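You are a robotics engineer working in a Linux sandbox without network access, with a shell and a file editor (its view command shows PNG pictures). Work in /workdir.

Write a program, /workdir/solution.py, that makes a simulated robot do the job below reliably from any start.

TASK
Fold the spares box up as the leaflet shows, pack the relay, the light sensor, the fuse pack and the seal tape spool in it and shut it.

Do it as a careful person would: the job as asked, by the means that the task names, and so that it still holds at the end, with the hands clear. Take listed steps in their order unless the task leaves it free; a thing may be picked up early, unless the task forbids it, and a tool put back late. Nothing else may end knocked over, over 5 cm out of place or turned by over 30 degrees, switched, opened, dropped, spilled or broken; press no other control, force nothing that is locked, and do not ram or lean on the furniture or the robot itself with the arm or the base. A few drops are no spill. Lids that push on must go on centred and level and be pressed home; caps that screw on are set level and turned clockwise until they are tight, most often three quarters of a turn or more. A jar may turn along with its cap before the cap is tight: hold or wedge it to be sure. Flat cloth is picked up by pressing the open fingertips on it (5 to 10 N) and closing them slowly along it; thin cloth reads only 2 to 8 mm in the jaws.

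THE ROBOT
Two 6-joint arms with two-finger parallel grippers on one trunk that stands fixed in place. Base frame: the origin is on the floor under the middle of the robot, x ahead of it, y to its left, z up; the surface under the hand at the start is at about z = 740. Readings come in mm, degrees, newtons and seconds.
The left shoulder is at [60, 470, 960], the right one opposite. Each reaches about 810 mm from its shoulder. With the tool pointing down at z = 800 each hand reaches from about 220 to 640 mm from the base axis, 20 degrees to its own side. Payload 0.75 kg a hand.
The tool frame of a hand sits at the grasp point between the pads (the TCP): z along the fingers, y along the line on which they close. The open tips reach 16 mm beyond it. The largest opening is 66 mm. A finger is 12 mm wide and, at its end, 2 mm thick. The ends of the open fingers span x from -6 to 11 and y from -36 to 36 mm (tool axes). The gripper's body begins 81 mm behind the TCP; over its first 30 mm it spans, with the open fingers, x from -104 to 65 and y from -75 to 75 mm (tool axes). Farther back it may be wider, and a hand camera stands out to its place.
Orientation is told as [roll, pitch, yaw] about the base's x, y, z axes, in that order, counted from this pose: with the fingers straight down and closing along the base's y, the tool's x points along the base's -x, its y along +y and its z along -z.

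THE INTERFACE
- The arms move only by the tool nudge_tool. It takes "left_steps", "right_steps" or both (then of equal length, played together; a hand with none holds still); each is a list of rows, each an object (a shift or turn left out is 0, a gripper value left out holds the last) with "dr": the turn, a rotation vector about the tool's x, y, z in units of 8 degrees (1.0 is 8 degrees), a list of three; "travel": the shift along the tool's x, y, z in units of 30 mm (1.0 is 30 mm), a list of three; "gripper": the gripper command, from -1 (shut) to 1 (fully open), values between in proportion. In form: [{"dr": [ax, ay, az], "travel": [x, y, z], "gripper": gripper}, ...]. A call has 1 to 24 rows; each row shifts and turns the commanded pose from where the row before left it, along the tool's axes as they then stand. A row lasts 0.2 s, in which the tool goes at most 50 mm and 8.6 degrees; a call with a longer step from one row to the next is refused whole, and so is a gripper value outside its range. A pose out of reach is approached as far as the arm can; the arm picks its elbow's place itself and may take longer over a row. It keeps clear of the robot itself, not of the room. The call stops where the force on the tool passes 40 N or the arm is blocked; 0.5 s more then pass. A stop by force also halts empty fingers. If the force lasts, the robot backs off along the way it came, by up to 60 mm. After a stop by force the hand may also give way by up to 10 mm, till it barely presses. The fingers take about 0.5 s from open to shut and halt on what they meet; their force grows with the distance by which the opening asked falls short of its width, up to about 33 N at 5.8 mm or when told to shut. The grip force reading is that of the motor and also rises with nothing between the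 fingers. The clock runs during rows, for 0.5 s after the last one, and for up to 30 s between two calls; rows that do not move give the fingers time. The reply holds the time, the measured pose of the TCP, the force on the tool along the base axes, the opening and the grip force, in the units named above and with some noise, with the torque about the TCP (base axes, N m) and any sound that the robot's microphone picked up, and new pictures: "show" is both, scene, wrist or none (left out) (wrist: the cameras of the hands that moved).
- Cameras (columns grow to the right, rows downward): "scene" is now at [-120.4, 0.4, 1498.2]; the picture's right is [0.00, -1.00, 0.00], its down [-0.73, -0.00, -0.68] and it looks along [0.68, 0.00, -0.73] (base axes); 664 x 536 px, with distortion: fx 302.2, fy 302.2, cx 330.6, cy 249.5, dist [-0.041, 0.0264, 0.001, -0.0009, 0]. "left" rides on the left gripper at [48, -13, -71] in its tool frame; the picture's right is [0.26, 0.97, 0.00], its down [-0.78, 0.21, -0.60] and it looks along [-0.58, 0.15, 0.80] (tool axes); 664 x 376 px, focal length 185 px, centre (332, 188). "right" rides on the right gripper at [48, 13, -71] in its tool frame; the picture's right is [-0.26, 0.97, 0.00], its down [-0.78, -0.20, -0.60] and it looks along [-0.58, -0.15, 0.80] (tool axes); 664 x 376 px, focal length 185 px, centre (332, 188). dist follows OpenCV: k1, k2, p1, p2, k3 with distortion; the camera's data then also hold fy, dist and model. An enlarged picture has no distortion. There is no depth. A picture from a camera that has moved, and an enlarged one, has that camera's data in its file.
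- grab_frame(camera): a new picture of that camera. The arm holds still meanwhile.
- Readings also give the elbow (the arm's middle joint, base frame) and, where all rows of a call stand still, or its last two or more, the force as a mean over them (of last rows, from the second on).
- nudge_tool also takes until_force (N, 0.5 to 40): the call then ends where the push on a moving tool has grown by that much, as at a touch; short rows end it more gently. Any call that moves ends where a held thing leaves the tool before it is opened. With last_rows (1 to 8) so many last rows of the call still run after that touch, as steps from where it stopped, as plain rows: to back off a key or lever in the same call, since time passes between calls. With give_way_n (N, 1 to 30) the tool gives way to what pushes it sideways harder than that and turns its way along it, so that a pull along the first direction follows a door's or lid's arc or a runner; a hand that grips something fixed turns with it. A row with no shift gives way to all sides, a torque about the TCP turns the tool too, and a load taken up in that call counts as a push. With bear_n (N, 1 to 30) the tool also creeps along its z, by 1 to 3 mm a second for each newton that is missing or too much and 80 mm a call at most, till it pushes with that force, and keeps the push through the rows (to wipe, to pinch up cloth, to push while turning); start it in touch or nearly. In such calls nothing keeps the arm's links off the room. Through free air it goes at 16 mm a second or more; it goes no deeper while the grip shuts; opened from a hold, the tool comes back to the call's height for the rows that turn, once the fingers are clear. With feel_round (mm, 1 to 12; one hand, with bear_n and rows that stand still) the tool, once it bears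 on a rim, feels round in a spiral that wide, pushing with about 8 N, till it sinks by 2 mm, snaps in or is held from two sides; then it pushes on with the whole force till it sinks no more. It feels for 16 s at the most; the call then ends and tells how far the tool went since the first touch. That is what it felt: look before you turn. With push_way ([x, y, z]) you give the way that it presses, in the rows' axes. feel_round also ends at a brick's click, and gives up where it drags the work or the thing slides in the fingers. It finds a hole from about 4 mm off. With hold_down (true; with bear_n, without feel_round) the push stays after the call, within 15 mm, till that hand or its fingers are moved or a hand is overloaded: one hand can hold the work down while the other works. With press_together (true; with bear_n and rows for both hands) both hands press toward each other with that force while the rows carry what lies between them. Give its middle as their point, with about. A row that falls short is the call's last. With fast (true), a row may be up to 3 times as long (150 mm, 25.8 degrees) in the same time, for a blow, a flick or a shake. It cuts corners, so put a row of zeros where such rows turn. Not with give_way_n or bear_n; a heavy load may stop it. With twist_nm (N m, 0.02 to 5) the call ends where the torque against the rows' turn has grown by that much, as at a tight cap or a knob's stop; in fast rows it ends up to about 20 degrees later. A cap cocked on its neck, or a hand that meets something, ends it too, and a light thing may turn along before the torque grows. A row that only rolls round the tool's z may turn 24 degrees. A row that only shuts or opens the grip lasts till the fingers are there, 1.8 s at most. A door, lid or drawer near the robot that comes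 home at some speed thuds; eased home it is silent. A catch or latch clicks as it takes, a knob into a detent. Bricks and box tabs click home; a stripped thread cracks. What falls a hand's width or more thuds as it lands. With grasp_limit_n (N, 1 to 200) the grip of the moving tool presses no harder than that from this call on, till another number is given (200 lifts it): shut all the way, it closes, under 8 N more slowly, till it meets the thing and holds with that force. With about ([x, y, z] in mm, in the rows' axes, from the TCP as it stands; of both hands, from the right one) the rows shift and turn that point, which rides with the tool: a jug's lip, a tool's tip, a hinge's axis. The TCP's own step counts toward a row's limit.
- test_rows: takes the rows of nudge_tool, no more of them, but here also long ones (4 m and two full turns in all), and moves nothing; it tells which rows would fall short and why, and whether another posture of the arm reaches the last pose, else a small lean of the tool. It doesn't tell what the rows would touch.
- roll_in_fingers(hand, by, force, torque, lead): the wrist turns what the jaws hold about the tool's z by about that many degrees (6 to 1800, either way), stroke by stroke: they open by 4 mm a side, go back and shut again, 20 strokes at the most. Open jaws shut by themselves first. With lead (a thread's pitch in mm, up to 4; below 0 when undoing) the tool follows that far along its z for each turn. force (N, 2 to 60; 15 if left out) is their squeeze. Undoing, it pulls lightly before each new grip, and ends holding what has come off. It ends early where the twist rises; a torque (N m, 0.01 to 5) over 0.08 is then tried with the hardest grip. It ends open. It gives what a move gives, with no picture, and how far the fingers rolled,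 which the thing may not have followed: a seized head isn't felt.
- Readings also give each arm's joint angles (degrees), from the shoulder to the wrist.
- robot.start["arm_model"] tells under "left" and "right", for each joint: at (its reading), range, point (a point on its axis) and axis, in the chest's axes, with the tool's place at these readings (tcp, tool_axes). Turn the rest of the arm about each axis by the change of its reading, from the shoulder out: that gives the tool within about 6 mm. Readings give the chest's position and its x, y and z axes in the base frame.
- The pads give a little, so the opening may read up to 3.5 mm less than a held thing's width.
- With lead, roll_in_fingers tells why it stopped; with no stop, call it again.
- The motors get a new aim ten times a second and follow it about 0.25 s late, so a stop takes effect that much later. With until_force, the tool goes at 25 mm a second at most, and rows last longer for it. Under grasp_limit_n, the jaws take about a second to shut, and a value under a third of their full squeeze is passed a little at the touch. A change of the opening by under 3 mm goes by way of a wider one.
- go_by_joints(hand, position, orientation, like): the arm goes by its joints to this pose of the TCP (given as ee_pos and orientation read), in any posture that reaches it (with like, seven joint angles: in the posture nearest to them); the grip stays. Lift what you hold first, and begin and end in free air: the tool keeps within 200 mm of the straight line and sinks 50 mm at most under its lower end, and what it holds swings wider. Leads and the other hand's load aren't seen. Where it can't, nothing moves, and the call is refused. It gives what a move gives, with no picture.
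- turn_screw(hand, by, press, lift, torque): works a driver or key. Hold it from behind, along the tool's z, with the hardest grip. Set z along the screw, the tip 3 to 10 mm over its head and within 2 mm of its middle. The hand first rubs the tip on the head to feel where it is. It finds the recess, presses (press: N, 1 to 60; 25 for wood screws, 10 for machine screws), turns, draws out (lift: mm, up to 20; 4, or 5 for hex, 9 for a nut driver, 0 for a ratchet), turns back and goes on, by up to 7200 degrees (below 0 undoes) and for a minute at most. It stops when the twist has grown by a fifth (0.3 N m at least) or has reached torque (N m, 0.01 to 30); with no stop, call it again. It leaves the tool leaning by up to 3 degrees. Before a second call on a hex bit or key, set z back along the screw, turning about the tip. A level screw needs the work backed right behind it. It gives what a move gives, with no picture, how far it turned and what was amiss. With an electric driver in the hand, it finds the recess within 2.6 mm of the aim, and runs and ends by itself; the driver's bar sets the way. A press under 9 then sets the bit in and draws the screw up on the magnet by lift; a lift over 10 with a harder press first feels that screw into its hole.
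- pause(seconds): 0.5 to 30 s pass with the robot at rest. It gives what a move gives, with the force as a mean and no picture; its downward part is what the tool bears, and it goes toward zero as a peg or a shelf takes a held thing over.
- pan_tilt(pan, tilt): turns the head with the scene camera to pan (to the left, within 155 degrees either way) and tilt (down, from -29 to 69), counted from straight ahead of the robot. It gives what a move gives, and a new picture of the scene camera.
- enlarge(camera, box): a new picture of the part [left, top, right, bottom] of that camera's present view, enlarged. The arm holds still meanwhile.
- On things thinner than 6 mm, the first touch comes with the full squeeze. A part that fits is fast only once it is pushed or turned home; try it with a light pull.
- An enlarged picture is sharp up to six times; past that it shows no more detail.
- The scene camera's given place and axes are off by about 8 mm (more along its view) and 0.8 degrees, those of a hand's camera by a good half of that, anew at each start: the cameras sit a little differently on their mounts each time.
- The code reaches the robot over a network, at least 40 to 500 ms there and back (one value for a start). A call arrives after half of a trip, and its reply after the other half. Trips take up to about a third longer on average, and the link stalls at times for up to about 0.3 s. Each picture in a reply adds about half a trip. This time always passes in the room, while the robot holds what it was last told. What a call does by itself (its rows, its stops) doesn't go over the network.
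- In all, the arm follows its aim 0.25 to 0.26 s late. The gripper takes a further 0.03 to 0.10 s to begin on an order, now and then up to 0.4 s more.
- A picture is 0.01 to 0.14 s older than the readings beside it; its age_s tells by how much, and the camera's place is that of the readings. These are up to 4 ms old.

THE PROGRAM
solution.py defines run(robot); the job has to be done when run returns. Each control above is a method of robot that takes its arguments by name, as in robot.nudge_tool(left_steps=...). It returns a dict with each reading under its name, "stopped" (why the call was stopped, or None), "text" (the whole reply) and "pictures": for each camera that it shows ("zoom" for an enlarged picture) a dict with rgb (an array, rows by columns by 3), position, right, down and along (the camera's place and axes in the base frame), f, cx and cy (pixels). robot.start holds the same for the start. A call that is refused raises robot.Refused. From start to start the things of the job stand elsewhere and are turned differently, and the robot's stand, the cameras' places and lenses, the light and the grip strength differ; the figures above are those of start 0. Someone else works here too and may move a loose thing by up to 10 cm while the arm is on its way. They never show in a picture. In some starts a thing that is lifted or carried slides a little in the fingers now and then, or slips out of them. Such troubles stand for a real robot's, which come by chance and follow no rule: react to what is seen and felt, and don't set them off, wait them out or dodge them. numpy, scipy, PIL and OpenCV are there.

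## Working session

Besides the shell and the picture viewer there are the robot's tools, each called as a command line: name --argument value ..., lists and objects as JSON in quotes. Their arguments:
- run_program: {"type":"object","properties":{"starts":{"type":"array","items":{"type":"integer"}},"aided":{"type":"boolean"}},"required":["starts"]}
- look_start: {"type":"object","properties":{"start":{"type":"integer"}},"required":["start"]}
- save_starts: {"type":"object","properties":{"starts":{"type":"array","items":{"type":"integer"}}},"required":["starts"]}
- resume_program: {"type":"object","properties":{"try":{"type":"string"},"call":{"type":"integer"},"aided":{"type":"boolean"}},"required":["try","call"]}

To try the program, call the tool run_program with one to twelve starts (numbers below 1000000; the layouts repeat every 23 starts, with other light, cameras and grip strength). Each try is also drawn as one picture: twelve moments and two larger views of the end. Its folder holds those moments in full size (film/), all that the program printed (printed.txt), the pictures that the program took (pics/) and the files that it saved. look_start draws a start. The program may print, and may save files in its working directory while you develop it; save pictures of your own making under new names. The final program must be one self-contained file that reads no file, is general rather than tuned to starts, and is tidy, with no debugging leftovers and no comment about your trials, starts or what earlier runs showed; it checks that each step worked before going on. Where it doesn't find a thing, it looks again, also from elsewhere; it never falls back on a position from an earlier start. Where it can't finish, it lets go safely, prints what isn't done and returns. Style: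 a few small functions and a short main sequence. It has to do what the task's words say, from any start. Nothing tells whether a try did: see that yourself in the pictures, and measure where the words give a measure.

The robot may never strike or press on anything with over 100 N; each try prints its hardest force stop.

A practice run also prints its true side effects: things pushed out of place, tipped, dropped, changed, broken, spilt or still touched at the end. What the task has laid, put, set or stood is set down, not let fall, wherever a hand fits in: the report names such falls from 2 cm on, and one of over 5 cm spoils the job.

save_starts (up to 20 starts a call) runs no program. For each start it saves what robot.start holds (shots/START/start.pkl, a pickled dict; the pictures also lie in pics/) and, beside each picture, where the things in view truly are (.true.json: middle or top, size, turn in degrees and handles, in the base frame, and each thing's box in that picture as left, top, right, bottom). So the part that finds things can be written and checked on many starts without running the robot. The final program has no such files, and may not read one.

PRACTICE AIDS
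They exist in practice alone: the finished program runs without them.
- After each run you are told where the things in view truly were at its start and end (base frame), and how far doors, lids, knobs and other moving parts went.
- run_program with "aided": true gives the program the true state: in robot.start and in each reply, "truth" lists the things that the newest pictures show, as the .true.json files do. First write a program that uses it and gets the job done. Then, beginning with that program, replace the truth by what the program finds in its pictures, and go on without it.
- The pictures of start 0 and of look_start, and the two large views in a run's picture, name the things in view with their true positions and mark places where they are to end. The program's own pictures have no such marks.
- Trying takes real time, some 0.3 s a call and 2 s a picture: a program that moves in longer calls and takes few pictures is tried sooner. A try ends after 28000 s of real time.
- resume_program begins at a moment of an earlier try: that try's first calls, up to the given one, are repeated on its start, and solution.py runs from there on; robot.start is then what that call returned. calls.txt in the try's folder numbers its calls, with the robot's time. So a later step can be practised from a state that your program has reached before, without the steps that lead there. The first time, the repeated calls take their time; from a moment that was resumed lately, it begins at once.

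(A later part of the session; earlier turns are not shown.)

```bash
cd /workdir && ls && cat mk.sh && wc -l src/*.py && cat src/c.py
```

```text
an1.py
an2.py
an3.py
an4.py
an5.py
an6.py
an7.py
an8.py
an9.py
col.py
cur.py
dev
ears.pkl
ed.py
edges.pkl
ends.py
ev.py
geo.py
h.pkl
hd.py
hd2.py
held.pkl
home.pkl
items.py
jut.py
lastp.py
lay.pkl
lay.py
lk.py
locked.pkl
log.pkl
lt.sh
m1.txt
m2.txt
mer.pkl
mer.py
mer2.py
mer3.py
mer4.py
mk.sh
mk2.sh
mock.py
mont.py
ov.py
pc.py
pics
pnp.pkl
r2.py
r3.py
raised.pkl
rch.py
rect.py
runs
s19.pkl
s19b.pkl
sat.py
sat2.py
sat3.py
sel.py
shots
sides.pkl
sol_plain_1.py
sol_plain_2.py
sol_plain_3.py
solution.py
src
src_076
src_077
src_083
src_093
src_097
src_098
st.py
start0
sv.py
t1.py
t2.py
t3.py
top.py
tri.py
tv.py
wings.pkl
#!/bin/bash
# mk.sh [plain | run call 'python steps'] ; env STOP
cd /workdir; cat src/a.py src/b.py src/c.py > solution.py
[ "$1" == plain ] && sed -i "/^ *#D /d" solution.py && exit
python3 - "$@" <<'P'
import sys,glob,pickle,base64,os,re
s=open('solution.py').read()
s=re.sub(r'^( *)#D (.*)$',r'\1\2',s,flags=re.M)+open('src/dev.py').read()
if os.environ.get('STOP'): s+=f"STOP={os.environ['STOP']!r}\n"
if os.environ.get("INJECT"): s+="INJECT=1\n"
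if os.environ.get("TRIES"): s+=f"TRIES={os.environ['TRIES']}\n"
if len(sys.argv)>1:
    f=open(glob.glob(f'runs/{sys.argv[1]}*/states.pkl')[0],'rb')
    while True:
        S=pickle.load(f)
        if S['n']==int(sys.argv[2]): break
    s+=f"RESUME=pickle.loads(base64.b64decode({base64.b64encode(pickle.dumps(S))!r}))\ndef steps(job):\n    "+sys.argv[3].replace('\\n','\n    ')+'\n'
open('solution.py','w').write(s)
P
  392 src/a.py
  328 src/b.py
  925 src/c.py
  125 src/dev.py
 1770 total
class Job(Hands):
    """The hands, together with what the cameras have shown."""

    def __init__(self, robot):
        super().__init__(robot)
        self.wide = View(robot.start["pictures"]["scene"])
        self.camera = self.box = self.table_edge = self.table_side = None
        self.station = None   # x and y at which the box is worked on, and how far it may lie from there

    @property
    def front(self):
        """The arm on the side of the front wall."""
        return self.arms[int(self.box.place[2] > 0)]

    @property
    def back(self):
        return self.other(self.front)

    def inward(self, arm):
        """The sign of v in which an arm reaches across the box."""
        return 1 if arm is self.front else -1

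    def clearance(self, pose):
        """How far a hand keeps from the robot's base, the cabinet left of the table and the leaflet."""
        x, y, z = (pose.tip + Arm.HULL @ pose.axes.T).T
        foot, middle = max(615, self.table_edge + 385), self.table_side - 460
        leaflet = np.maximum(foot + (z - TABLE) / 5 - x, abs(y - middle) - 215)
        return np.min([np.maximum(x - 195, z - 830), self.table_side + 35 - y, leaflet])

    def room(self, arm, *poses):
        """Degrees left in the joints along a path, or half millimetres round the hand; 10 is ample."""
        return min(arm.plan(poses)[0], min(map(self.clearance, poses)) / 2, 10)

    def turn_head(self, pan):
        """Begin afresh from another standpoint of the scene camera."""
        self.call("pan_tilt", pan=pan, tilt=47)
        self.wide, self.camera, self.box = View(self.reply["pictures"]["scene"]), None, None

    def scene(self, points):
        """An enlarged view of the scene camera that takes in some points."""
        pixels = self.wide.pixels(np.array(points, float))
        size = np.tile(self.wide.card.shape[::-1], 2)
        box = np.clip(np.r_[pixels.min(0), pixels.max(0)], 0, size - 1)
        return View(self.robot.enlarge(camera="scene", box=[int(b) for b in box])["pictures"]["zoom"], self.camera)

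    def overview(self):
        return self.scene([(x, y, TABLE) for x in (170, 780) for y in (-520, 520)])

    def close_up(self):
        ends = [matrix @ PANELS[name][1].mean(0) + shift for name, (matrix, shift) in self.box.panels().items()]
        return self.scene([end + vec(x, y, 0) for end in ends for x in (-85, 85) for y in (-85, 85)])

    def wrist(self, arm):
        """A view of a hand's camera, with the joint readings and the camera's place on the tool."""
        self.call("pause", seconds=.5)
        view, q = View(self.robot.grab_frame(camera=arm.name)["pictures"][arm.name]), arm.read(self.reply)
        tip, axes = arm.chain(q)[2:]
        mount = axes.T @ (view.position - tip), axes.T @ view.axes
        view.position, view.axes = arm.camera(q, mount)
        return view, q, mount

    def search(self):
        """Find the box anywhere on the table."""
        view = self.overview()
        guesses = ([Box((430, 0, way + d)) for way in (-90, 90) for d in (-30, 0, 30)] if self.box is None else
                   [Box(self.box.place + (0, y, 0), self.box.angles) for y in (-90, 0, 90)])
        self.box = max((view.fit_place(box, 40) for box in guesses), key=view.match)
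        return view

    def look(self, *folds):
        """Measure the box and some of its folds; returns how far it lies from where it was thought."""
        before = self.box
        for _ in range(3):
            view, guess = self.close_up(), self.box
            self.box = view.fit_box(guess, [[names] if isinstance(names, str) else names for names in folds])
            if view.agreement(self.box) < .85:
                self.search()
            elif self.box.distance(guess) < 30:
                return self.box.distance(before)
        raise Trouble("the box is not where it can be made out")

    def approach(self, arm, path, height=70):
        """Hover over the first pose of path(), and follow the box if it has moved meanwhile."""
        for _ in range(3):
            self.hover(arm, *path(), height=height)
            if self.look() < 10:
                return
        raise Trouble("the box does not lie still")


def attempt(job, what, act, done, tries=5, placed=True):
    """Do a step, with the box at its station, till a look shows that it is done."""
    for _ in range(tries):
        if placed and job.station:
            slide(job)
        try:
            act()
            job.park()
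        except Trouble as why:
            print(f"{what}: {why}")
            job.recover()
        try:
            if done():
                return
            print(f"{what}: not yet")
        except Trouble as why:
            print(f"{what}: {why}")
    raise Unfinished(what)


# ---------------------------------------------------------------- calibration

# Bearing, tilt and roll of the hand, and how far it stands back from and above the blank's middle.
SURVEY = ((50, 10, 0, 90, 190), (10, 25, 0, 90, 150), (95, 25, 0, 100, 130), (60, 25, -90, 20, 140),
          (100, 40, -60, 90, 110), (50, 25, 70, 60, 150), (20, 35, 110, 60, 110), (50, 40, 150, 110, 110),
          (60, 30, 0, 130, 90))


def survey_poses(job, arm):
    """The poses of SURVEY that an arm can take with ease, drawn towards its shoulder where need be."""
    for towards, tilt, roll, back, height in SURVEY:
        axes = leaning(tilt, -arm.side * towards) @ turn(UP, -arm.side * roll)
        sight = axes @ vec(-.15, arm.side * .1, 1)
        tip = job.box.point(0, 50, height) - turn(UP, bearing(sight)) @ U * back
        for share in np.arange(0, .5, .03):
            pose = Pose(tip + (arm.shoulder - tip) * (share, share, 0), axes, ZERO, 66)
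            room, q = arm.plan([pose])
            if room > 8 and 30 < q[2] < 160 and q[4] > 0 and job.clearance(pose) > 10:
                yield pose
                break


def survey(job, arm):
    """Views of the flat blank from many postures of one arm."""
    for pose in survey_poses(job, arm):
        try:
            job.travel(arm, pose)
        except Refusal:
            arm.restart(job.reply)
        else:
            yield (arm, *job.wrist(arm))
    job.park()


def fit_arms(job, shots):
    """Fit the arms' errors (15 values each) and the blank's shift and turn to the views of the blank."""
    seen = []
    for arm, view, q, mount in shots:
        view.position, view.axes = arm.camera(q, mount)
        view.aim(job.box)
        fit = view.fit_blank(job.box)
        if fit:
            seen.append((arm, q, mount, fit[0], np.linalg.cholesky(np.linalg.inv(.3 * (fit[1] + np.eye(6)))).T))
    if min(sum(shot[0] is arm for shot in seen) for arm in job.arms) < 4:
        raise Trouble("the hands' cameras do not make out the blank")
    spread = np.tile(vec(1, 1, 1, 3, 2, 3, 4, 4, 4, .4, .4, .4, 2, 2, 2), 2)

    def with_blank(x, position, axes):
        turned, origin = turn(UP, x[32]), job.box.origin
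        return origin + vec(x[30], x[31], 0) + turned @ (position - origin), turned @ axes

    def misses(x):
        found = [x[:30] / spread]
        for arm, q, mount, camera, weights in seen:
            position, axes = with_blank(x, *camera)
            model_position, model_axes = arm.camera(q, mount, x[:15] if arm.side > 0 else x[15:30])
            found.append(weights @ np.r_[axes.T @ (model_position - position),
                                         np.radians(turn_vector(axes.T @ model_axes)) * 300])
        return np.concatenate(found)

    x = least_squares(misses, np.zeros(33), loss="soft_l1").x
    job.arms[0].errors, job.arms[1].errors = x[:15], x[15:30]
    job.camera = with_blank(x, *job.camera)
    job.box = Box(job.box.place + x[30:])


def calibrate(job):
    """Use the flat blank as a target to bring the scene camera and both arms into one frame."""
    calibrated, pans = False, cycle((8, -8))

    def act():
        nonlocal calibrated
        job.park()
        if job.box is not None:
            job.turn_head(next(pans))
        job.table_edge, job.table_side = job.search().table_edges()
        job.look()
        fit = job.close_up().fit_blank(job.box)
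        if fit is None:
            raise Trouble("the scene camera does not make out the blank")
        job.camera = fit[0]
        shots = [shot for arm in job.arms for shot in survey(job, arm)]
        if job.look() > 3:
            raise Trouble("the blank has been moved")
        for _ in range(2):
            fit_arms(job, shots)
        job.table_edge, job.table_side = job.overview().table_edges()
        calibrated = True

    attempt(job, "finding the blank", act, lambda: calibrated)


# ---------------------------------------------------------------- holding and sliding the box

def holding_pose(job, arm, u, v, tilt, swing, w=3, force=0):
    return job.box.pose((u, v, w), slant(tilt, (90 + swing) * job.inward(arm)), push=DOWN * force)


def holding_swing(job, arm, spot):
    """The room left in the joints by the best swing of a holding hand, and that swing."""
    def room(swing):
        pose = holding_pose(job, arm, *spot, swing)
        return min(arm.plan([raised(pose, 70), pose])[0], 8)

    swing = max((0, -20, 20, -40, 40), key=room)
    return room(swing), swing


def hold(job, arm, *spot, force=26):
    """Press the box down on the table with the shut fingertips at u, v and some tilt."""
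    pose = partial(holding_pose, job, arm, *spot, holding_swing(job, arm, spot)[1])
    job.approach(arm, lambda: [pose()])
    job.go(arm, pose(w=12), step=20)
    job.go(arm, pose(w=4), pose(force=.6 * force), step=5)
    job.press(arm, force)
    if job.look() > 12:
        raise Trouble("the box has moved under the hand")


def side_grip(job, arm, sign, v, tilt, box=None, w=26, gap=0, force=0):
    """The pose in which the jaws straddle a standing side."""
    z = slant(tilt, 90 * job.inward(arm))
    return (box or job.box).pose((86.6 * sign, v, w), z, push=DOWN * force, gap=gap, edge=5)


def rim_grip(job, tilt=50, box=None, w=31, gap=0, force=0, back=0, tip=0):
    """The pose in which the jaws straddle the front wall from the robot's side, clear of the lid's way.

    With tip, the box is tipped forwards on the foot of that wall.
    """
    z, foot, tipped = slant(tilt, 180), V * -73, turn(U, tip)
    point = foot + tipped @ (vec(48, -68.2, w) - z * back - foot)
    return (box or job.box).pose(point, tipped @ z, tipped @ DOWN, DOWN * force, gap, edge=5)


def take_wall(job, arm, grip, gap=44):
    """Lower the open jaws over a wall and shut them on it."""
    job.approach(arm, lambda: [grip(gap=gap)], height=60)
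    job.go(arm, grip(gap=gap))
    if job.grip(arm, 0) < .5:
        raise Trouble("the jaws have missed the wall")


def wall_grips(job):
    """The ways to take hold of a standing wall: arm, grip and its height."""
    if job.box.angles["inner wall"] > 80:
        return [(job.front, partial(rim_grip, job, tilt), 31) for tilt in (35, 42, 50)]
    signs = [sign for end, sign in ENDS if job.box.angles[end + " side"] > 70]
    if not signs:
        raise Trouble("no wall stands")
    return [(arm, partial(side_grip, job, arm, sign, -25 * job.inward(arm), tilt), 26)
            for tilt, arm, sign in product((25, 38), job.arms, signs)]


def slide(job):
    """Take the box by a standing wall and slide it to its station, square to the robot."""
    x, y, leeway = job.station

    def goal():
        return Box((x, y, 90 * np.sign(job.box.place[2])), job.box.angles)

    def room(choice):
        arm, grip, _ = choice
        return min(arm.plan([raised(grip(), 60), grip(), grip(box=goal())])[0], 10)

    def act():
        arm, grip, w = max(wall_grips(job), key=room)
        take_wall(job, arm, grip)
        #D if RESUME: note(job, 'held', arm, True)
        job.go(arm, grip(w=w + 3), grip(box=goal(), w=w + 3), grip(box=goal(), w=w - 1))
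        job.box = goal()
        #D if RESUME: note(job, 'there', arm, True)
        job.grip(arm, 44)
        #D if RESUME: note(job, 'open', arm, True)
        job.lift(arm, 70)
        #D if RESUME: note(job, 'up', arm, True)

    def done():
        job.look()
        return job.box.distance(goal()) < 1.3 * leeway

    if job.box.distance(goal()) > leeway:
        attempt(job, "sliding the box", act, done, placed=False)


# ---------------------------------------------------------------- creasing flat panels

ENDS = ("near", 1), ("far", -1)

# A panel, the arm that folds it, a point on its hinge, the way to its edge and its width; the way
# the fingers lean along the hinge, by how much, and outwards; the angle to which it is overbent,
# and for how many seconds; and u, v and tilt of the other hand's hold.
Crease = namedtuple("Crease", "panel arm hinge out width along lean splay top wait spot")


def edge_pose(job, fold, angle, lift=0, squeeze=0, away=0, w=0, inset=0, deep=0):
    """The pose in which the inner face of the outer finger meets a panel's edge at some angle."""
    axes, tipped = np.stack([fold.out, fold.along, UP], 1), turn(V, -angle)
    point = (vec(away, 0, 1.5 + w) + tipped @ vec(fold.width - inset, 0, -1.5)
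             + deep * vec(-np.sin(np.radians(fold.splay)), 0, -1))
    return job.box.pose(fold.hinge + axes @ point, axes @ turn(V, fold.splay) @ slant(fold.lean, 90), -fold.along,
                        axes @ tipped @ vec(-squeeze, 0, lift), 66, fold.out)


def feel_table(job, fold):
< truncated lines 423-674 >
...e, place, tilt, towards, skew):
    """The poses from a spare on the table to its place in the box, low but for crossing the wall."""
    axes = turn(turn(UP, towards) @ U, skew) @ leaning(tilt, towards)
    pick = Pose(vec(*place[:2], TABLE + 8) - axes @ U * 5, axes)
    (u, v), way = slot(job, spare), job.inward(arm)

    def over(v, w):
        return job.box.pose((u, v, w), slant(tilt, 90 * way), -V * way, edge=5)

    if job.box.spot(place)[1] * way > -140:
        return [pick, raised(pick, 68), over(v, 76), over(v, 10)]
    return [pick, raised(pick, 32), over(-135 * way, 40), over(-125 * way, 76), over(v, 76), over(v, 10)]


def choose_grasp(job, spare, place):
    """The room that the handiest grasp leaves, its arm, and its tilt, bearing and skew."""
    def room(grasp):
        path = carrying_path(job, arm, spare, place, *grasp)
        return job.room(arm, raised(path[0], 70), *path)

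    def merit(grasp):
        tilt, towards, skew = grasp
        turning = max(0, abs(wrap(towards + 90 * arm.side)) - 90)
        return room(grasp) - abs(skew) / 2 - abs(tilt - 20) / 10 - turning / 30

    arm = job.arms[int(place[1] < job.box.place[1])]
    bearings = np.arange(0, 120, 30) * -arm.side if spare.width == 50 else (place[2], place[2] + 180)
    best = max(product((20, 10, 25, 0), bearings, (0, -8, 8, -16, 16)), key=merit)
    return room(best), arm, *best


def way_clear(job, spare, place, room):
    """The shift that brings a spare away from the tray's walls, or to where a hand has room for it."""
    spot, half = job.box.spot(place), vec(86.6, 68.2, 0)
    outside = spot - np.clip(spot, -half, half)
    if not outside.any():
        return job.box.axes @ (np.clip(spot, np.minimum(45 - half, 0), np.maximum(half - 45, 0)) - spot)
    if norm(outside) < 60 or choose_grasp(job, spare, place)[0] >= room:
        return job.box.axes @ outside * max(0, 60 / norm(outside) - 1)
    way = vec(450, 300 * np.sign(place[1]), 0) - vec(*place[:2], 0)
    return way * 70 / norm(way)


def drag(job, place, way):
    """Press the shut fingertips on a spare and draw it along."""
    def path(tilt):
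        axes = leaning(tilt, bearing(-way))
        top = Pose(vec(*place[:2], TABLE + 20) - axes @ U * 8, axes, DOWN * 6)
        end = top._replace(tip=top.tip + way, push=top.push + way * 2 / norm(way))
        return [raised(top, 70), raised(top, 12), top, end, raised(end, 70)]

    arm, tilt = max(product(job.arms, (15, 25, 5, 35, 45)), key=lambda pair: job.room(pair[0], *path(pair[1])))
    job.travel(arm, *path(tilt))
    job.go(arm, *path(tilt)[1:], step=8)
    job.park()


def alike(spare, a, b):
    """Whether two sightings of a spare agree."""
    return norm(a[:2] - b[:2]) < 12 and (spare.width == 50 or abs(wrap(2 * (a[2] - b[2]))) < 40)


def hover_over(job, spare, place):
    """Bring a hand over a spare and look again till two sightings agree; returns the arm and its path()."""
    seen = []
    for _ in range(4):
        _, arm, tilt, towards, skew = choose_grasp(job, spare, place)
        path = partial(carrying_path, job, arm, spare, place, tilt, towards, skew)
        job.hover(arm, path()[0]._replace(gap=66), *path(), height=70)
        if any(alike(spare, place, other) for other in seen):
            return arm, path
        seen.append(place)
        place = job.wrist(arm)[0].find(spare, near=place)
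        if place is None:
            job.park()
            place = locate(job, spare)
        elif alike(spare, place, seen[-1]):
            askew = 0 if spare.width == 50 else wrap(2 * (place[2] - towards)) / 2
            path = partial(carrying_path, job, arm, spare, place, tilt, towards + askew, skew)
            if arm.plan(path())[0] > 0:
                return arm, path
    raise Trouble("no grasp of it is found")


def take(job, spare, place):
    """Grip a spare; returns the arm and its path() into the box."""
    gap = min(66, spare.width + 18) if norm(job.box.spot(place)) < 110 else 66
    arm, path = hover_over(job, spare, place)
    pick = path()[0]._replace(gap=gap)
    job.go(arm, raised(pick, 60), pick)
    if job.grip(arm, 0) < 15:
        raise Trouble("the jaws have missed it")
    return arm, path


def misplacement(job, spare):
    """How far a spare lies from its place, and how far it juts out of the room that wings and flap leave."""
    place = job.scene([job.box.point(u, v) for u in (-150, 120) for v in (-130, 130)]).find(spare)
    if place is None:
        return np.inf, np.inf
    middle = job.box.spot(place)
    u, v, _ = (middle + spare.shape @ turn(UP, place[2]).T @ job.box.axes).T
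    return norm(middle[:2] - slot(job, spare)), np.max([abs(u) - 75, -48 - v, v - 72])


def pack(job, spare):
    """Pick up a spare and set it down in its place in the box; each try widens the allowances."""
    tries, laid = 0, False

    def act():
        nonlocal laid
        place, laid = locate(job, spare), False
        way = way_clear(job, spare, place, room=3 * tries)
        if norm(way) > 20:
            drag(job, place, way)
            place = locate(job, spare)
        arm, path = take(job, spare, place)
        arm.loaded = True
        *over, down = path()
        job.go(arm, *over[1:], step=15)
        job.go(arm, *(path()[-2:] if job.look() > 8 else [down]), step=8, rest=2)
        job.grip(arm, min(66, job.gap(arm) + 8))
        arm.loaded, laid = False, True
        job.lift(arm, 80)

    def done():
        nonlocal tries
        tries += 1
        job.look()
        distance, jut = misplacement(job, spare)
        return (laid or tries > 2) and max(distance - 18, jut) < 3 * (tries - 1)

    attempt(job, "packing the " + spare.name, act, done)


def pack_spares(job):
    job.station = *job.station[:2], 25
    for spare in SPARES:
        pack(job, spare)


def check_spares(job):
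    """Pack anew any spare that has got into the lid's way."""
    slide(job)
    for spare in SPARES:
        if misplacement(job, spare)[1] > 3:
            pack(job, spare)


# ---------------------------------------------------------------- the lid

# A fold and the panel that is pinched to turn it; u and v of the pinch on the flat blank, how far the
# fingers are turned from the blank's length, and how far back they are clear of the card; the angle to
# which the fold is turned, and the least that it has to keep when it has sprung back.
Bend = namedtuple("Bend", "panel held spot skew clear top least")
BENDS = (Bend("back wall", "lid", (15, 235), -20, 76, 90, 25),
         Bend("near wing", "near wing", (112, 217), -24, 45, 160, 80),
         Bend("far wing", "far wing", (-112, 217), 24, 45, 160, 80),
         Bend("flap", "flap", (-25, 270), -14, 45, 135, 62))
LEANING_LID = {"back wall": 33., "lid": 0.}   # lets one hand turn the wings and the flap all the way


def take_rim(job):
    take_wall(job, job.front, partial(rim_grip, job))
    job.go(job.front, rim_grip(job, force=10))


def look_at_lid(job, *folds):
    """Measure the lid, wherever it has sprung back to, and some of its folds; returns its slope."""
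    view = job.scene([job.box.point(u, v, w) for u in (-170, 150) for v in (-170, 300) for w in (0, 160)])
    job.box = view.fit_lid(job.box)
    job.look(*folds)
    return job.box.angles["back wall"] + job.box.angles["lid"]


def pinch_pose(job, bend, angle, gap=0, back=0):
    """The pose in which the jaws straddle a panel at some angle; they are turned to suit the leaning lid."""
    def held(angles):
        return Box(job.box.place, {**job.box.angles, **angles, bend.panel: angle}).panels()[bend.held]

    (matrix, shift), (leant, _), along = held({}), held(LEANING_LID), turn(UP, bend.skew) @ -V
    axes = tool_axes(leant @ along, leant @ U * -bend.skew)
    return Pose(matrix @ (vec(*bend.spot, 1.5) - along * back) + shift - axes @ U * 5, axes, ZERO, gap)


def pinch_panel(job, bend):
    """Shut the jaws on a panel of the lid; the box is tipped for this if the lid lies too low."""
    arm, pinch = job.back, partial(pinch_pose, job, bend)
    too_low = max(0, 19 - look_at_lid(job))
    job.box.angles["back wall"] += too_low
    start = job.box.angles[bend.panel]
    outside, astride = pinch(start, 66, bend.clear), pinch(start, 66)
    job.box.angles.update(LEANING_LID)
    job.travel(arm, outside, astride, *map(pinch, np.linspace(start, bend.top, 11)))
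    job.go(job.front, rim_grip(job, force=3, tip=.58 * too_low))
    job.go(arm, astride)
    #D if RESUME and too_low: snap(job, 'in')
    job.go(job.front, rim_grip(job, force=10))
    job.go(arm, pinch(start, 30), pinch(start, 7), rest=2)
    #D where(job, bend)
    #D if 'wing' in bend.panel: job.look(); job.go(arm, pinch(start, 7)); where(job, bend)
    if job.grip(arm, 0) < .5:
        raise Trouble("the jaws have missed it")
    return start


def bend_panel(job, bend):
    """Turn a fold of the lid by a pinch, while the other hand keeps the box in place."""
    arm, pinch = job.back, partial(pinch_pose, job, bend)

    def act():
        take_rim(job)
        start = pinch_panel(job, bend)
        job.go(arm, *map(pinch, np.linspace(start, bend.top, 11)))
        job.call("pause", seconds=10)
        #D snap(job, 'top%.1f' % job.gap(arm), arm)
        job.box.angles[bend.panel] = rest = .57 * bend.top
        job.go(arm, *map(pinch, np.linspace(bend.top, rest, 5)))
        job.grip(arm, 24)
        job.go(arm, pinch(rest, 24, back=80))
        job.grip(job.front, 44)
        job.lift(job.front)

    def done():
        look_at_lid(job, bend.panel)
        return job.box.angles[bend.panel] > bend.least

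    attempt(job, "folding the " + bend.panel, act, done)


def on_lid(point, wall, lid=0):
    """Where a point of the flat lid gets to when the back wall and the lid are turned up."""
    hinge, height = vec(0, 71.6, 1.5), V * 48
    return hinge + turn(U, wall) @ (height + turn(U, lid) @ (point - hinge - height))


def lid_push(box, wall, lid, radius=100, force=0):
    """The pose of the finger behind the lid when the back wall and the lid are turned up."""
    return box.pose(on_lid(vec(0, 119.6 + radius, -1.5), wall, lid), slant(40, -90),
                    push=turn(U, wall + lid) @ UP * force)


def swing_lid(job):
    """Push the lid up and most of the way over while the other hand keeps the box in place."""
    arm, front = job.back, job.front
    take_rim(job)
    push = partial(lid_push, job.box)
    job.hover(arm, push(7, 0, 195), push(20, 0, 118), push(90, 0), push(90, 90))
    job.go(arm, push(7, 0, 195), push(7, 0, 118), push(20, 0, 118))
    job.go(arm, push(40, 0, 120, 1), push(60, 0, 118, 1), push(80, 0, 110, 1), push(90, 0, force=2))
    job.go(arm, push(90, 15, force=3), *[push(90, lid, force=2) for lid in (30, 45, 57)], step=8)
    #D note(job, 'over', arm, True)
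    job.grip(front, 22)
    clear = rim_grip(job, gap=22, back=50)
    job.go(front, clear, clear._replace(tip=clear.tip + job.box.axes @ vec(0, -70, 10)), step=10)
    job.box.angles.update({"back wall": 90., "lid": 55.})


def tuck_flap(job):
    """With one finger against the front wall, push the flap in over it with the other as the lid sinks."""
    arm, front, push = job.back, job.front, partial(lid_push, job.box)

    def tuck(v, w):
        return job.box.pose((0, v, w), slant(62, 90), U, gap=42, finger=DOWN, edge=5)

    job.travel(front, tuck(-150, 90), tuck(-115, 45), tuck(-69, 45), tuck(-69, 25))
    job.look("lid")
    job.move({arm: [push(90, 70, force=2)], front: [tuck(-115, 45)]}, step=8)
    #D note(job, 'ready', arm, True)
    job.go(front, tuck(-85, 45), tuck(-69, 45), step=5)
    #D note(job, 'in', front, True)
    job.move({arm: [push(88, 81, force=4)], front: [tuck(-69, 25)]}, step=4, rest=2)
    #D note(job, 'down', arm, True); note(job, 'F', front)
    if job.tip(arm)[2] > push(90, 75).tip[2]:
        raise Trouble("the lid does not go down")
    job.move({arm: [push(88, 85, force=4)], front: [tuck(-100, 27)]}, step=5)
    #D note(job, 'out', arm, True)
    job.go(arm, push(90, 90, force=4), push(90, 90, force=8), step=5, rest=10)
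    #D note(job, 'shut', arm, True)
    job.go(front, tuck(-140, 100), step=20)
    job.lift(arm, 90)


def stays_shut(job):
    """Whether the lid is down and its flap in, once the card has had time to spring back."""
    job.call("pause", seconds=12)
    return look_at_lid(job, "flap") > 170 and job.box.angles["flap"] > 55


def press_shut(job):
    """Press the lid's front edge and the top of the front wall down flat."""
    def top(w, force=0):
        return job.box.pose((0, -65, w), DOWN, -V, DOWN * force, edge=5)

    job.approach(job.front, lambda: [top(62), top(52)], height=40)
    job.go(job.front, top(62), top(54, 2), top(52, 18), step=6, rest=10)
    #D note(job, 'home', job.front, True)
    job.lift(job.front)


def shut(job):
    """Swing the lid over, tuck its wings and flap in and press it home."""
    def act():
        swing_lid(job)
        tuck_flap(job)

    attempt(job, "shutting the lid", act, partial(stays_shut, job))
    attempt(job, "pressing the lid home", partial(press_shut, job), partial(stays_shut, job), placed=False)


# ---------------------------------------------------------------- the job

def folding_y(job):
    """A y for the box at which its front strip, and if possible its lid, are clear of the spares."""
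    view, way = job.overview(), job.front.side
    places = [view.find(spare) for spare in SPARES]
    ys = [place[1] * way for place in places if place is not None and abs(place[0] - 405) < 150]
    least, most = [y + 322 for y in ys if y < 0], [y - 232 for y in ys if y > 0]
    return way * np.clip(min([max([15] + least)] + most), -20, 50)


def fold_tray(job):
    """Stand up the sides, turn in the four ears and lock the front wall over the front two."""
    y = folding_y(job)
    ways = zip(*(side_creases(job, *end) for end in ENDS))
    near_first = handiest(job, (fold for pair in ways for fold in pair)).panel == "near side"
    first, second = ENDS if near_first else ENDS[::-1]
    fold_side(job, *first)
    job.station = 405 if near_first else max(430, job.table_edge + 155), y, 15
    fold_side(job, *second)
    job.station = 405, y, 15
    for way in 1, -1:
        for end, sign in ENDS:
            fold_ear(job, end, sign, way)
    start_front(job)
    roll_front(job)


def fold_lid(job):
    """Stand up the back wall with the lid, then fold in the lid's wings and its flap."""
    side = job.front.side
    job.station = 405, -55 if side > 0 else min(55, job.table_side - 390), 25
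    for bend in BENDS:
        bend_panel(job, bend)
    job.station = 425, 10 if side > 0 else min(-10, job.table_side - 400), 30


def run(robot):
    job = Job(robot)
    try:
        calibrate(job)
        fold_tray(job)
        pack_spares(job)
        fold_lid(job)
        check_spares(job)
        shut(job)
        print("The box is folded, packed and shut.")
    except (Unfinished, Trouble) as why:
        print(f"Not done: {why}, and the steps after it.")
```

```bash
cd /workdir && sed -n 310,570p src/c.py
```

```text
             + deep * vec(-np.sin(np.radians(fold.splay)), 0, -1))
    return job.box.pose(fold.hinge + axes @ point, axes @ turn(V, fold.splay) @ slant(fold.lean, 90), -fold.along,
                        axes @ tipped @ vec(-squeeze, 0, lift), 66, fold.out)


def feel_table(job, fold):
    """Touch the table beside a panel's edge; returns the crease at the height that was felt."""
    arm, edge = fold.arm, partial(edge_pose, job, fold)
    job.go(arm, edge(0, away=6, w=10), step=20)
    job.go(arm, edge(0, away=5, w=2), edge(0, -2, away=5), step=3)
    return fold._replace(hinge=fold.hinge + UP * np.clip(job.tip(arm)[2] - arm.goal.tip[2], -2, 4))


def pry(job, fold):
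    """Dig a fingertip in under a flat panel's cut edge and lift it, so that it stays off the table."""
    arm, edge = fold.arm, partial(edge_pose, job, fold)
    for squeeze, dig in (11, 7), (13, 10), (16, 12):
        job.work(arm, edge(0, -dig, away=4), edge(0, -dig, 3), edge(0, -dig, squeeze), step=2, rest=1)
        #D note(job, f'w{fold.hinge[2]:.1f}', arm)
        job.work(arm, edge(3, 1, squeeze), step=2)
        job.work(arm, *[edge(20 * k, 5 * k, squeeze) for k in (.4, .7, 1)], step=3, rest=2)
        top = 20 + np.clip(np.degrees((arm.goal.tip - job.tip(arm))[2] / fold.width), 0, 5)
        job.work(arm, edge(top, 5, squeeze), rest=3)
        slip = (arm.goal.tip - job.tip(arm)) @ job.box.axes @ fold.out
        #D note(job, 'up', arm)
        job.work(arm, edge(top, 2.5, 2), edge(top, away=8), edge(0, away=5, w=1.5), step=5)
        if slip < 15:
            return
    raise Trouble("the edge does not lift")


def crease(job, fold):
    """Get under a panel and overbend it, so that it springs back to about upright."""
    arm = fold.arm
    hold(job, job.other(arm), *fold.spot)
    job.hover(arm, edge_pose(job, fold, 0, away=5), edge_pose(job, fold, fold.top))
    fold = feel_table(job, fold)
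    if job.box.angles[fold.panel] < 15:
        pry(job, fold)
    edge = partial(edge_pose, job, fold)
    job.work(arm, edge(0, -2, away=4), edge(0, -2, 5, away=-1), edge(12, 3, 7, deep=3), edge(24, 5, 7, deep=4),
             edge(36, 5, 4, deep=6), step=4)
    angles = [a for a in (75, 95, 115, 130, 142, 152) if a < fold.top] + [fold.top] * 2
    job.trace(arm, [edge(55, 4, 2, deep=10)] + [edge(a, 4 + max(0, a - 120) / 9, inset=10) for a in angles], 6, 15)
    job.call("pause", seconds=fold.wait)
    job.work(arm, *[edge(fold.top - d, lift, inset=10) for d, lift in ((15, 4), (40, 2), (60, 0))],
             edge(fold.top / 2 - 5, away=8))
    job.lift(arm, 70)
    job.lift(job.other(arm))


def room_for(job, fold):
    """Degrees of joint travel, or half millimetres of room on the table, that a crease leaves."""
    start = edge_pose(job, fold, 0, away=5)
    rail = [(start.tip + start.axes @ vec(0, y, -112))[0] for y in (-75, 75)]
    edge = job.box.point(*fold.hinge + fold.out * fold.width)[0]
    return min(fold.arm.plan([raised(start, 80), start, edge_pose(job, fold, fold.top)])[0],
               holding_swing(job, job.other(fold.arm), fold.spot)[0],
               (min(rail) - 215) / 2, (625 - max(rail)) / 2, (edge - job.table_edge) / 2)


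def side_creases(job, end, sign):
    """The ways to crease a side, the preferred ones first."""
    for (u, v, spot), arm in product(((0, 10, -35), (30, 30, -35), (30, 10, -55), (30, 55, -10)),
                                     (job.front, job.back)):
        way = job.inward(arm)
        for lean in (30, 42)[::sign]:
            yield Crease(end + " side", arm, vec(86.6 * sign, spot * way, 0), out=U * sign, width=48, along=V * way,
                         lean=lean, splay=9, top=160, wait=8, spot=(u, v * way, 42))


def handiest(job, creases):
    return max(creases, key=lambda fold: min(room_for(job, fold), 8))


def fold_side(job, end, sign):
    """Stand up the near or the far side."""
    def done():
        job.look(end + " side", end + " front ear", end + " back ear")
        return job.box.angles[end + " side"] > 80

    attempt(job, f"folding the {end} side", lambda: crease(job, handiest(job, side_creases(job, end, sign))), done)


# ---------------------------------------------------------------- ears and front wall

def fold_ear(job, end, sign, way):
    """Turn in the ear of the near or far side at the front (way 1) or the back (way -1)."""
    arm, name = (job.front, end + " front ear") if way > 0 else (job.back, end + " back ear")
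    mirror = vec(sign, way, 1)

    def pad(angle, force=0, radius=42, away=0):
        hand = turn(UP, -np.clip(angle, 0, 90))
        ear = turn(UP, -angle)
        point = vec(86.6, -68.2, 15) + ear @ vec(1.5 + 6 * abs((hand.T @ ear)[1, 0]) + away, -radius, 0)
        z = turn(V, np.interp(angle, (0, 90, 140), (8, 0, -20))) @ slant(27, 90)
        return job.box.pose(mirror * point, mirror * z, mirror * (hand @ -V), mirror * (ear @ -U * force), 50,
                            mirror * (hand @ U), edge=5)

    def act():
        hold(job, job.other(arm), -32 * sign, *((35, 38) if way > 0 else (-15, 32)), force=20)
        start = pad(-40, radius=38, away=8)
        job.hover(arm, start, pad(45), pad(90), pad(162), height=60)
        job.go(arm, start, step=15)
        job.work(arm, pad(-10, 1), pad(20, 2), pad(50, 2))
        job.trace(arm, [pad(a, 2.5) for a in (80, 105, 130, 150, 162, 162)], 10, 7)
        job.call("pause", seconds=4)
        job.work(arm, pad(140, 1), pad(115), pad(95), pad(90, away=10))
        job.lift(arm, 70)
        job.lift(job.other(arm))

    def done():
        job.look(name, end + " side")
        return job.box.angles[name] > 78

    attempt(job, "turning in the " + name, act, done)


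def under_front(job, angle, lift=0, radius=84, w=0, gap=0, u=0):
    """The pose of the finger under the strip that makes the front wall, raised by some angle."""
    tipped, tilt = turn(U, -angle), np.interp(angle, (0, 90), (35, 25))
    point = vec(u, -71.6, 1.5 + w) + tipped @ vec(0, -radius, -4)
    return job.box.pose(point, slant(tilt, 90), U, tipped @ UP * lift, gap, V)


def over_front(job, angle, gap, force):
    """The pose of the finger that rolls the inner wall over the top of the standing front wall."""
    tipped, tilt = turn(U, -angle), np.interp(angle, (30, 90, 120), (25, 5, 0))
    point = (vec(0, -71.6, 49.5) + turn(U, -min(angle * .8, 90)) @ UP * 6.8
             + tipped @ vec(0, -1.5 - 2 * max(0, tipped[2, 2]), 32))
    return job.box.pose(point, slant(tilt, 90), U, tipped @ V * force, gap, V, edge=5)


def start_front(job):
    """Lift the box by a side, get a finger under the front strip and bend it up a little."""
    arm, holder = job.front, job.back
    side, under = partial(side_grip, job, holder, 1, -20, 25), partial(under_front, job, u=55)

    def act():
        take_wall(job, holder, side)
        job.hover(arm, under(0, radius=125, w=12), under(45), height=60)
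        job.go(arm, under(0, radius=125, w=12), step=15)
        job.go(holder, side(w=62), step=8)
        job.go(arm, under(0, radius=86, w=12), step=8)
        job.move({arm: [under(18, 1)], holder: [side(force=6)]}, step=5)
        job.move({arm: [under(32, 3), under(45, 3)], holder: [side(force=8)] * 2}, step=6, rest=4)
        job.move({arm: [under(30), under(15), under(0, radius=92, w=8)], holder: [side(force=2)] * 3}, step=10)
        job.go(arm, under(0, radius=125, w=8))
        job.grip(holder, 40)
        job.lift(holder, 70)
        job.lift(arm)

    def done():
        job.look("front wall")
        return job.box.angles["front wall"] > 9

    attempt(job, "raising the front wall", act, done)


def behind_front(job, v, w, tilt, gap):
    """The pose in which the outer finger meets the outside of a half rolled front wall."""
    return job.box.pose((0, v, w), slant(tilt, 90), U, gap=gap, finger=-V)


def roll_from_flat(job):
    """Raise the front strip and turn its end over and down into the tray."""
    arm, under, over = job.front, partial(under_front, job), partial(over_front, job)
    job.hover(arm, under(0, radius=125, w=8), under(85), over(135, 33, 0), height=60)
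    job.go(arm, under(0, radius=125, w=8), under(0, radius=92, w=8))
    job.work(arm, under(15, 1), under(30, 2), under(45, 2), step=10)
    job.work(arm, under(65, 2, gap=50), step=6)
    job.trace(arm, [under(85, 2, gap=50), over(25, 50, 3), over(50, 50, 4), over(70, 50, 5), over(90, 50, 6)], 8, 15)
    job.trace(arm, [over(105, 46, 7), over(120, 39, 7), over(135, 33, 5)], 8, 10)


def roll_from_half(job):
    """Do the same with a strip that has been rolled before and has sprung back."""
    arm, behind, over = job.front, partial(behind_front, job), partial(over_front, job)
    job.hover(arm, behind(-165, 28, 42, 66), over(135, 33, 0), height=60)
    job.go(arm, behind(-165, 28, 42, 66))
    job.work(arm, behind(-100, 32, 42, 66), behind(-74, 38, 38, 47), behind(-73, 38, 20, 39), step=7)
    job.trace(arm, [over(105, 39, 6), over(120, 39, 7), over(135, 33, 5)], 8, 10)


def astride_front(job, u, v, w, force=0, gap=0):
    """The pose in which the jaws straddle the rolled front wall from above."""
    return job.box.pose((u, v, w), DOWN, U, DOWN * force, gap)


def latch(job):
    """Ease one hand's pinch on the rolled wall and press the wall's top home with the other."""
    arm, front, clear = job.back, job.front, raised(job.back.goal, 70)

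    def ridge(towards, w, force=0):
        return job.box.pose((58, -66, w), slant(40, towards), turn(UP, towards) @ -V, DOWN * force, edge=5)

    top = max((partial(ridge, towards) for towards in (180, 195, 210, 225)),
              key=lambda top: min(arm.plan([clear, top(75), top(52)])[0], 12))
    job.go(arm, raised(arm.goal, 0), clear, top(75), top(60), step=15)
    job.go(front, front.goal, rest=5, grasp_limit_n=6)
    #D note(job, 'loose%.1f/%.0f' % (job.gap(front), job.reply[front.name + '_finger_force']), front)
    job.go(arm, top(54, 2), top(52, 18), step=5, rest=3)
    job.press(arm, 34)
    job.call("pause", seconds=1.5)
    #D note(job, 'top', arm)
    job.go(front, front.goal._replace(gap=66), rest=5, grasp_limit_n=200)
    #D note(job, 'open', arm)
    job.lift(front, 60)
    job.go(arm, top(54), top(80), clear, step=20)


def roll_front(job):
    """Raise the front wall, roll it over the ears and press its tabs into their slots."""
    arm = job.front

    def act():
        hold(job, job.back, 0, 36, 43)
        roll, w = (roll_from_flat, 12) if job.box.angles["inner wall"] < 25 else (roll_from_half, 18)
        roll(job)
        #D note(job, 'over', arm); note(job, 'H', job.back); inject(job, 0)
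        job.press(job.back, 18)
        job.work(arm, astride_front(job, -25, -62, w + 2, 3, 33), step=5)
        job.work(arm, astride_front(job, -25, -68.2, w, 4, 0), step=5, rest=3)
        #D note(job, 'pinch%.0f' % job.gap(arm), arm)
        latch(job)

    def done():
        job.look(("front wall", "wall top", "inner wall"), "front wall")
        return job.clicks > 0 and job.box.angles["front wall"] > 75

    job.clicks = 0
    attempt(job, "locking the front wall", act, done, tries=7)
    for name in "front wall", "wall top", "inner wall", "near front ear", "far front ear":
        job.box.angles[name] = 90.


# ---------------------------------------------------------------- packing

def locate(job, spare):
    """Where a spare lies; the hands' cameras look for it if the scene camera does not see it."""
    place = job.overview().find(spare)
    for arm in job.arms:
        for x, y in (330, 330), (520, 330), (420, 120):
            if place is None:
                job.travel(arm, Pose(vec(x, y * arm.side, TABLE + 170), leaning(0, -30 * arm.side), ZERO, 66))
                place = job.wrist(arm)[0].find(spare)
                job.park()
    if place is None:
        raise Trouble("it is not to be seen")
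    return place


def slot(job, spare):
    """u and v of a spare's place in the box."""
    return spare.slot[0] * job.front.side, spare.slot[1]


def carrying_path(job, arm, spare, place, tilt, towards, skew):
    """The poses from a spare on the table to its place in the box, low but for crossing the wall."""
    axes = turn(turn(UP, towards) @ U, skew) @ leaning(tilt, towards)
    pick = Pose(vec(*place[:2], TABLE + 8) - axes @ U * 5, axes)
```

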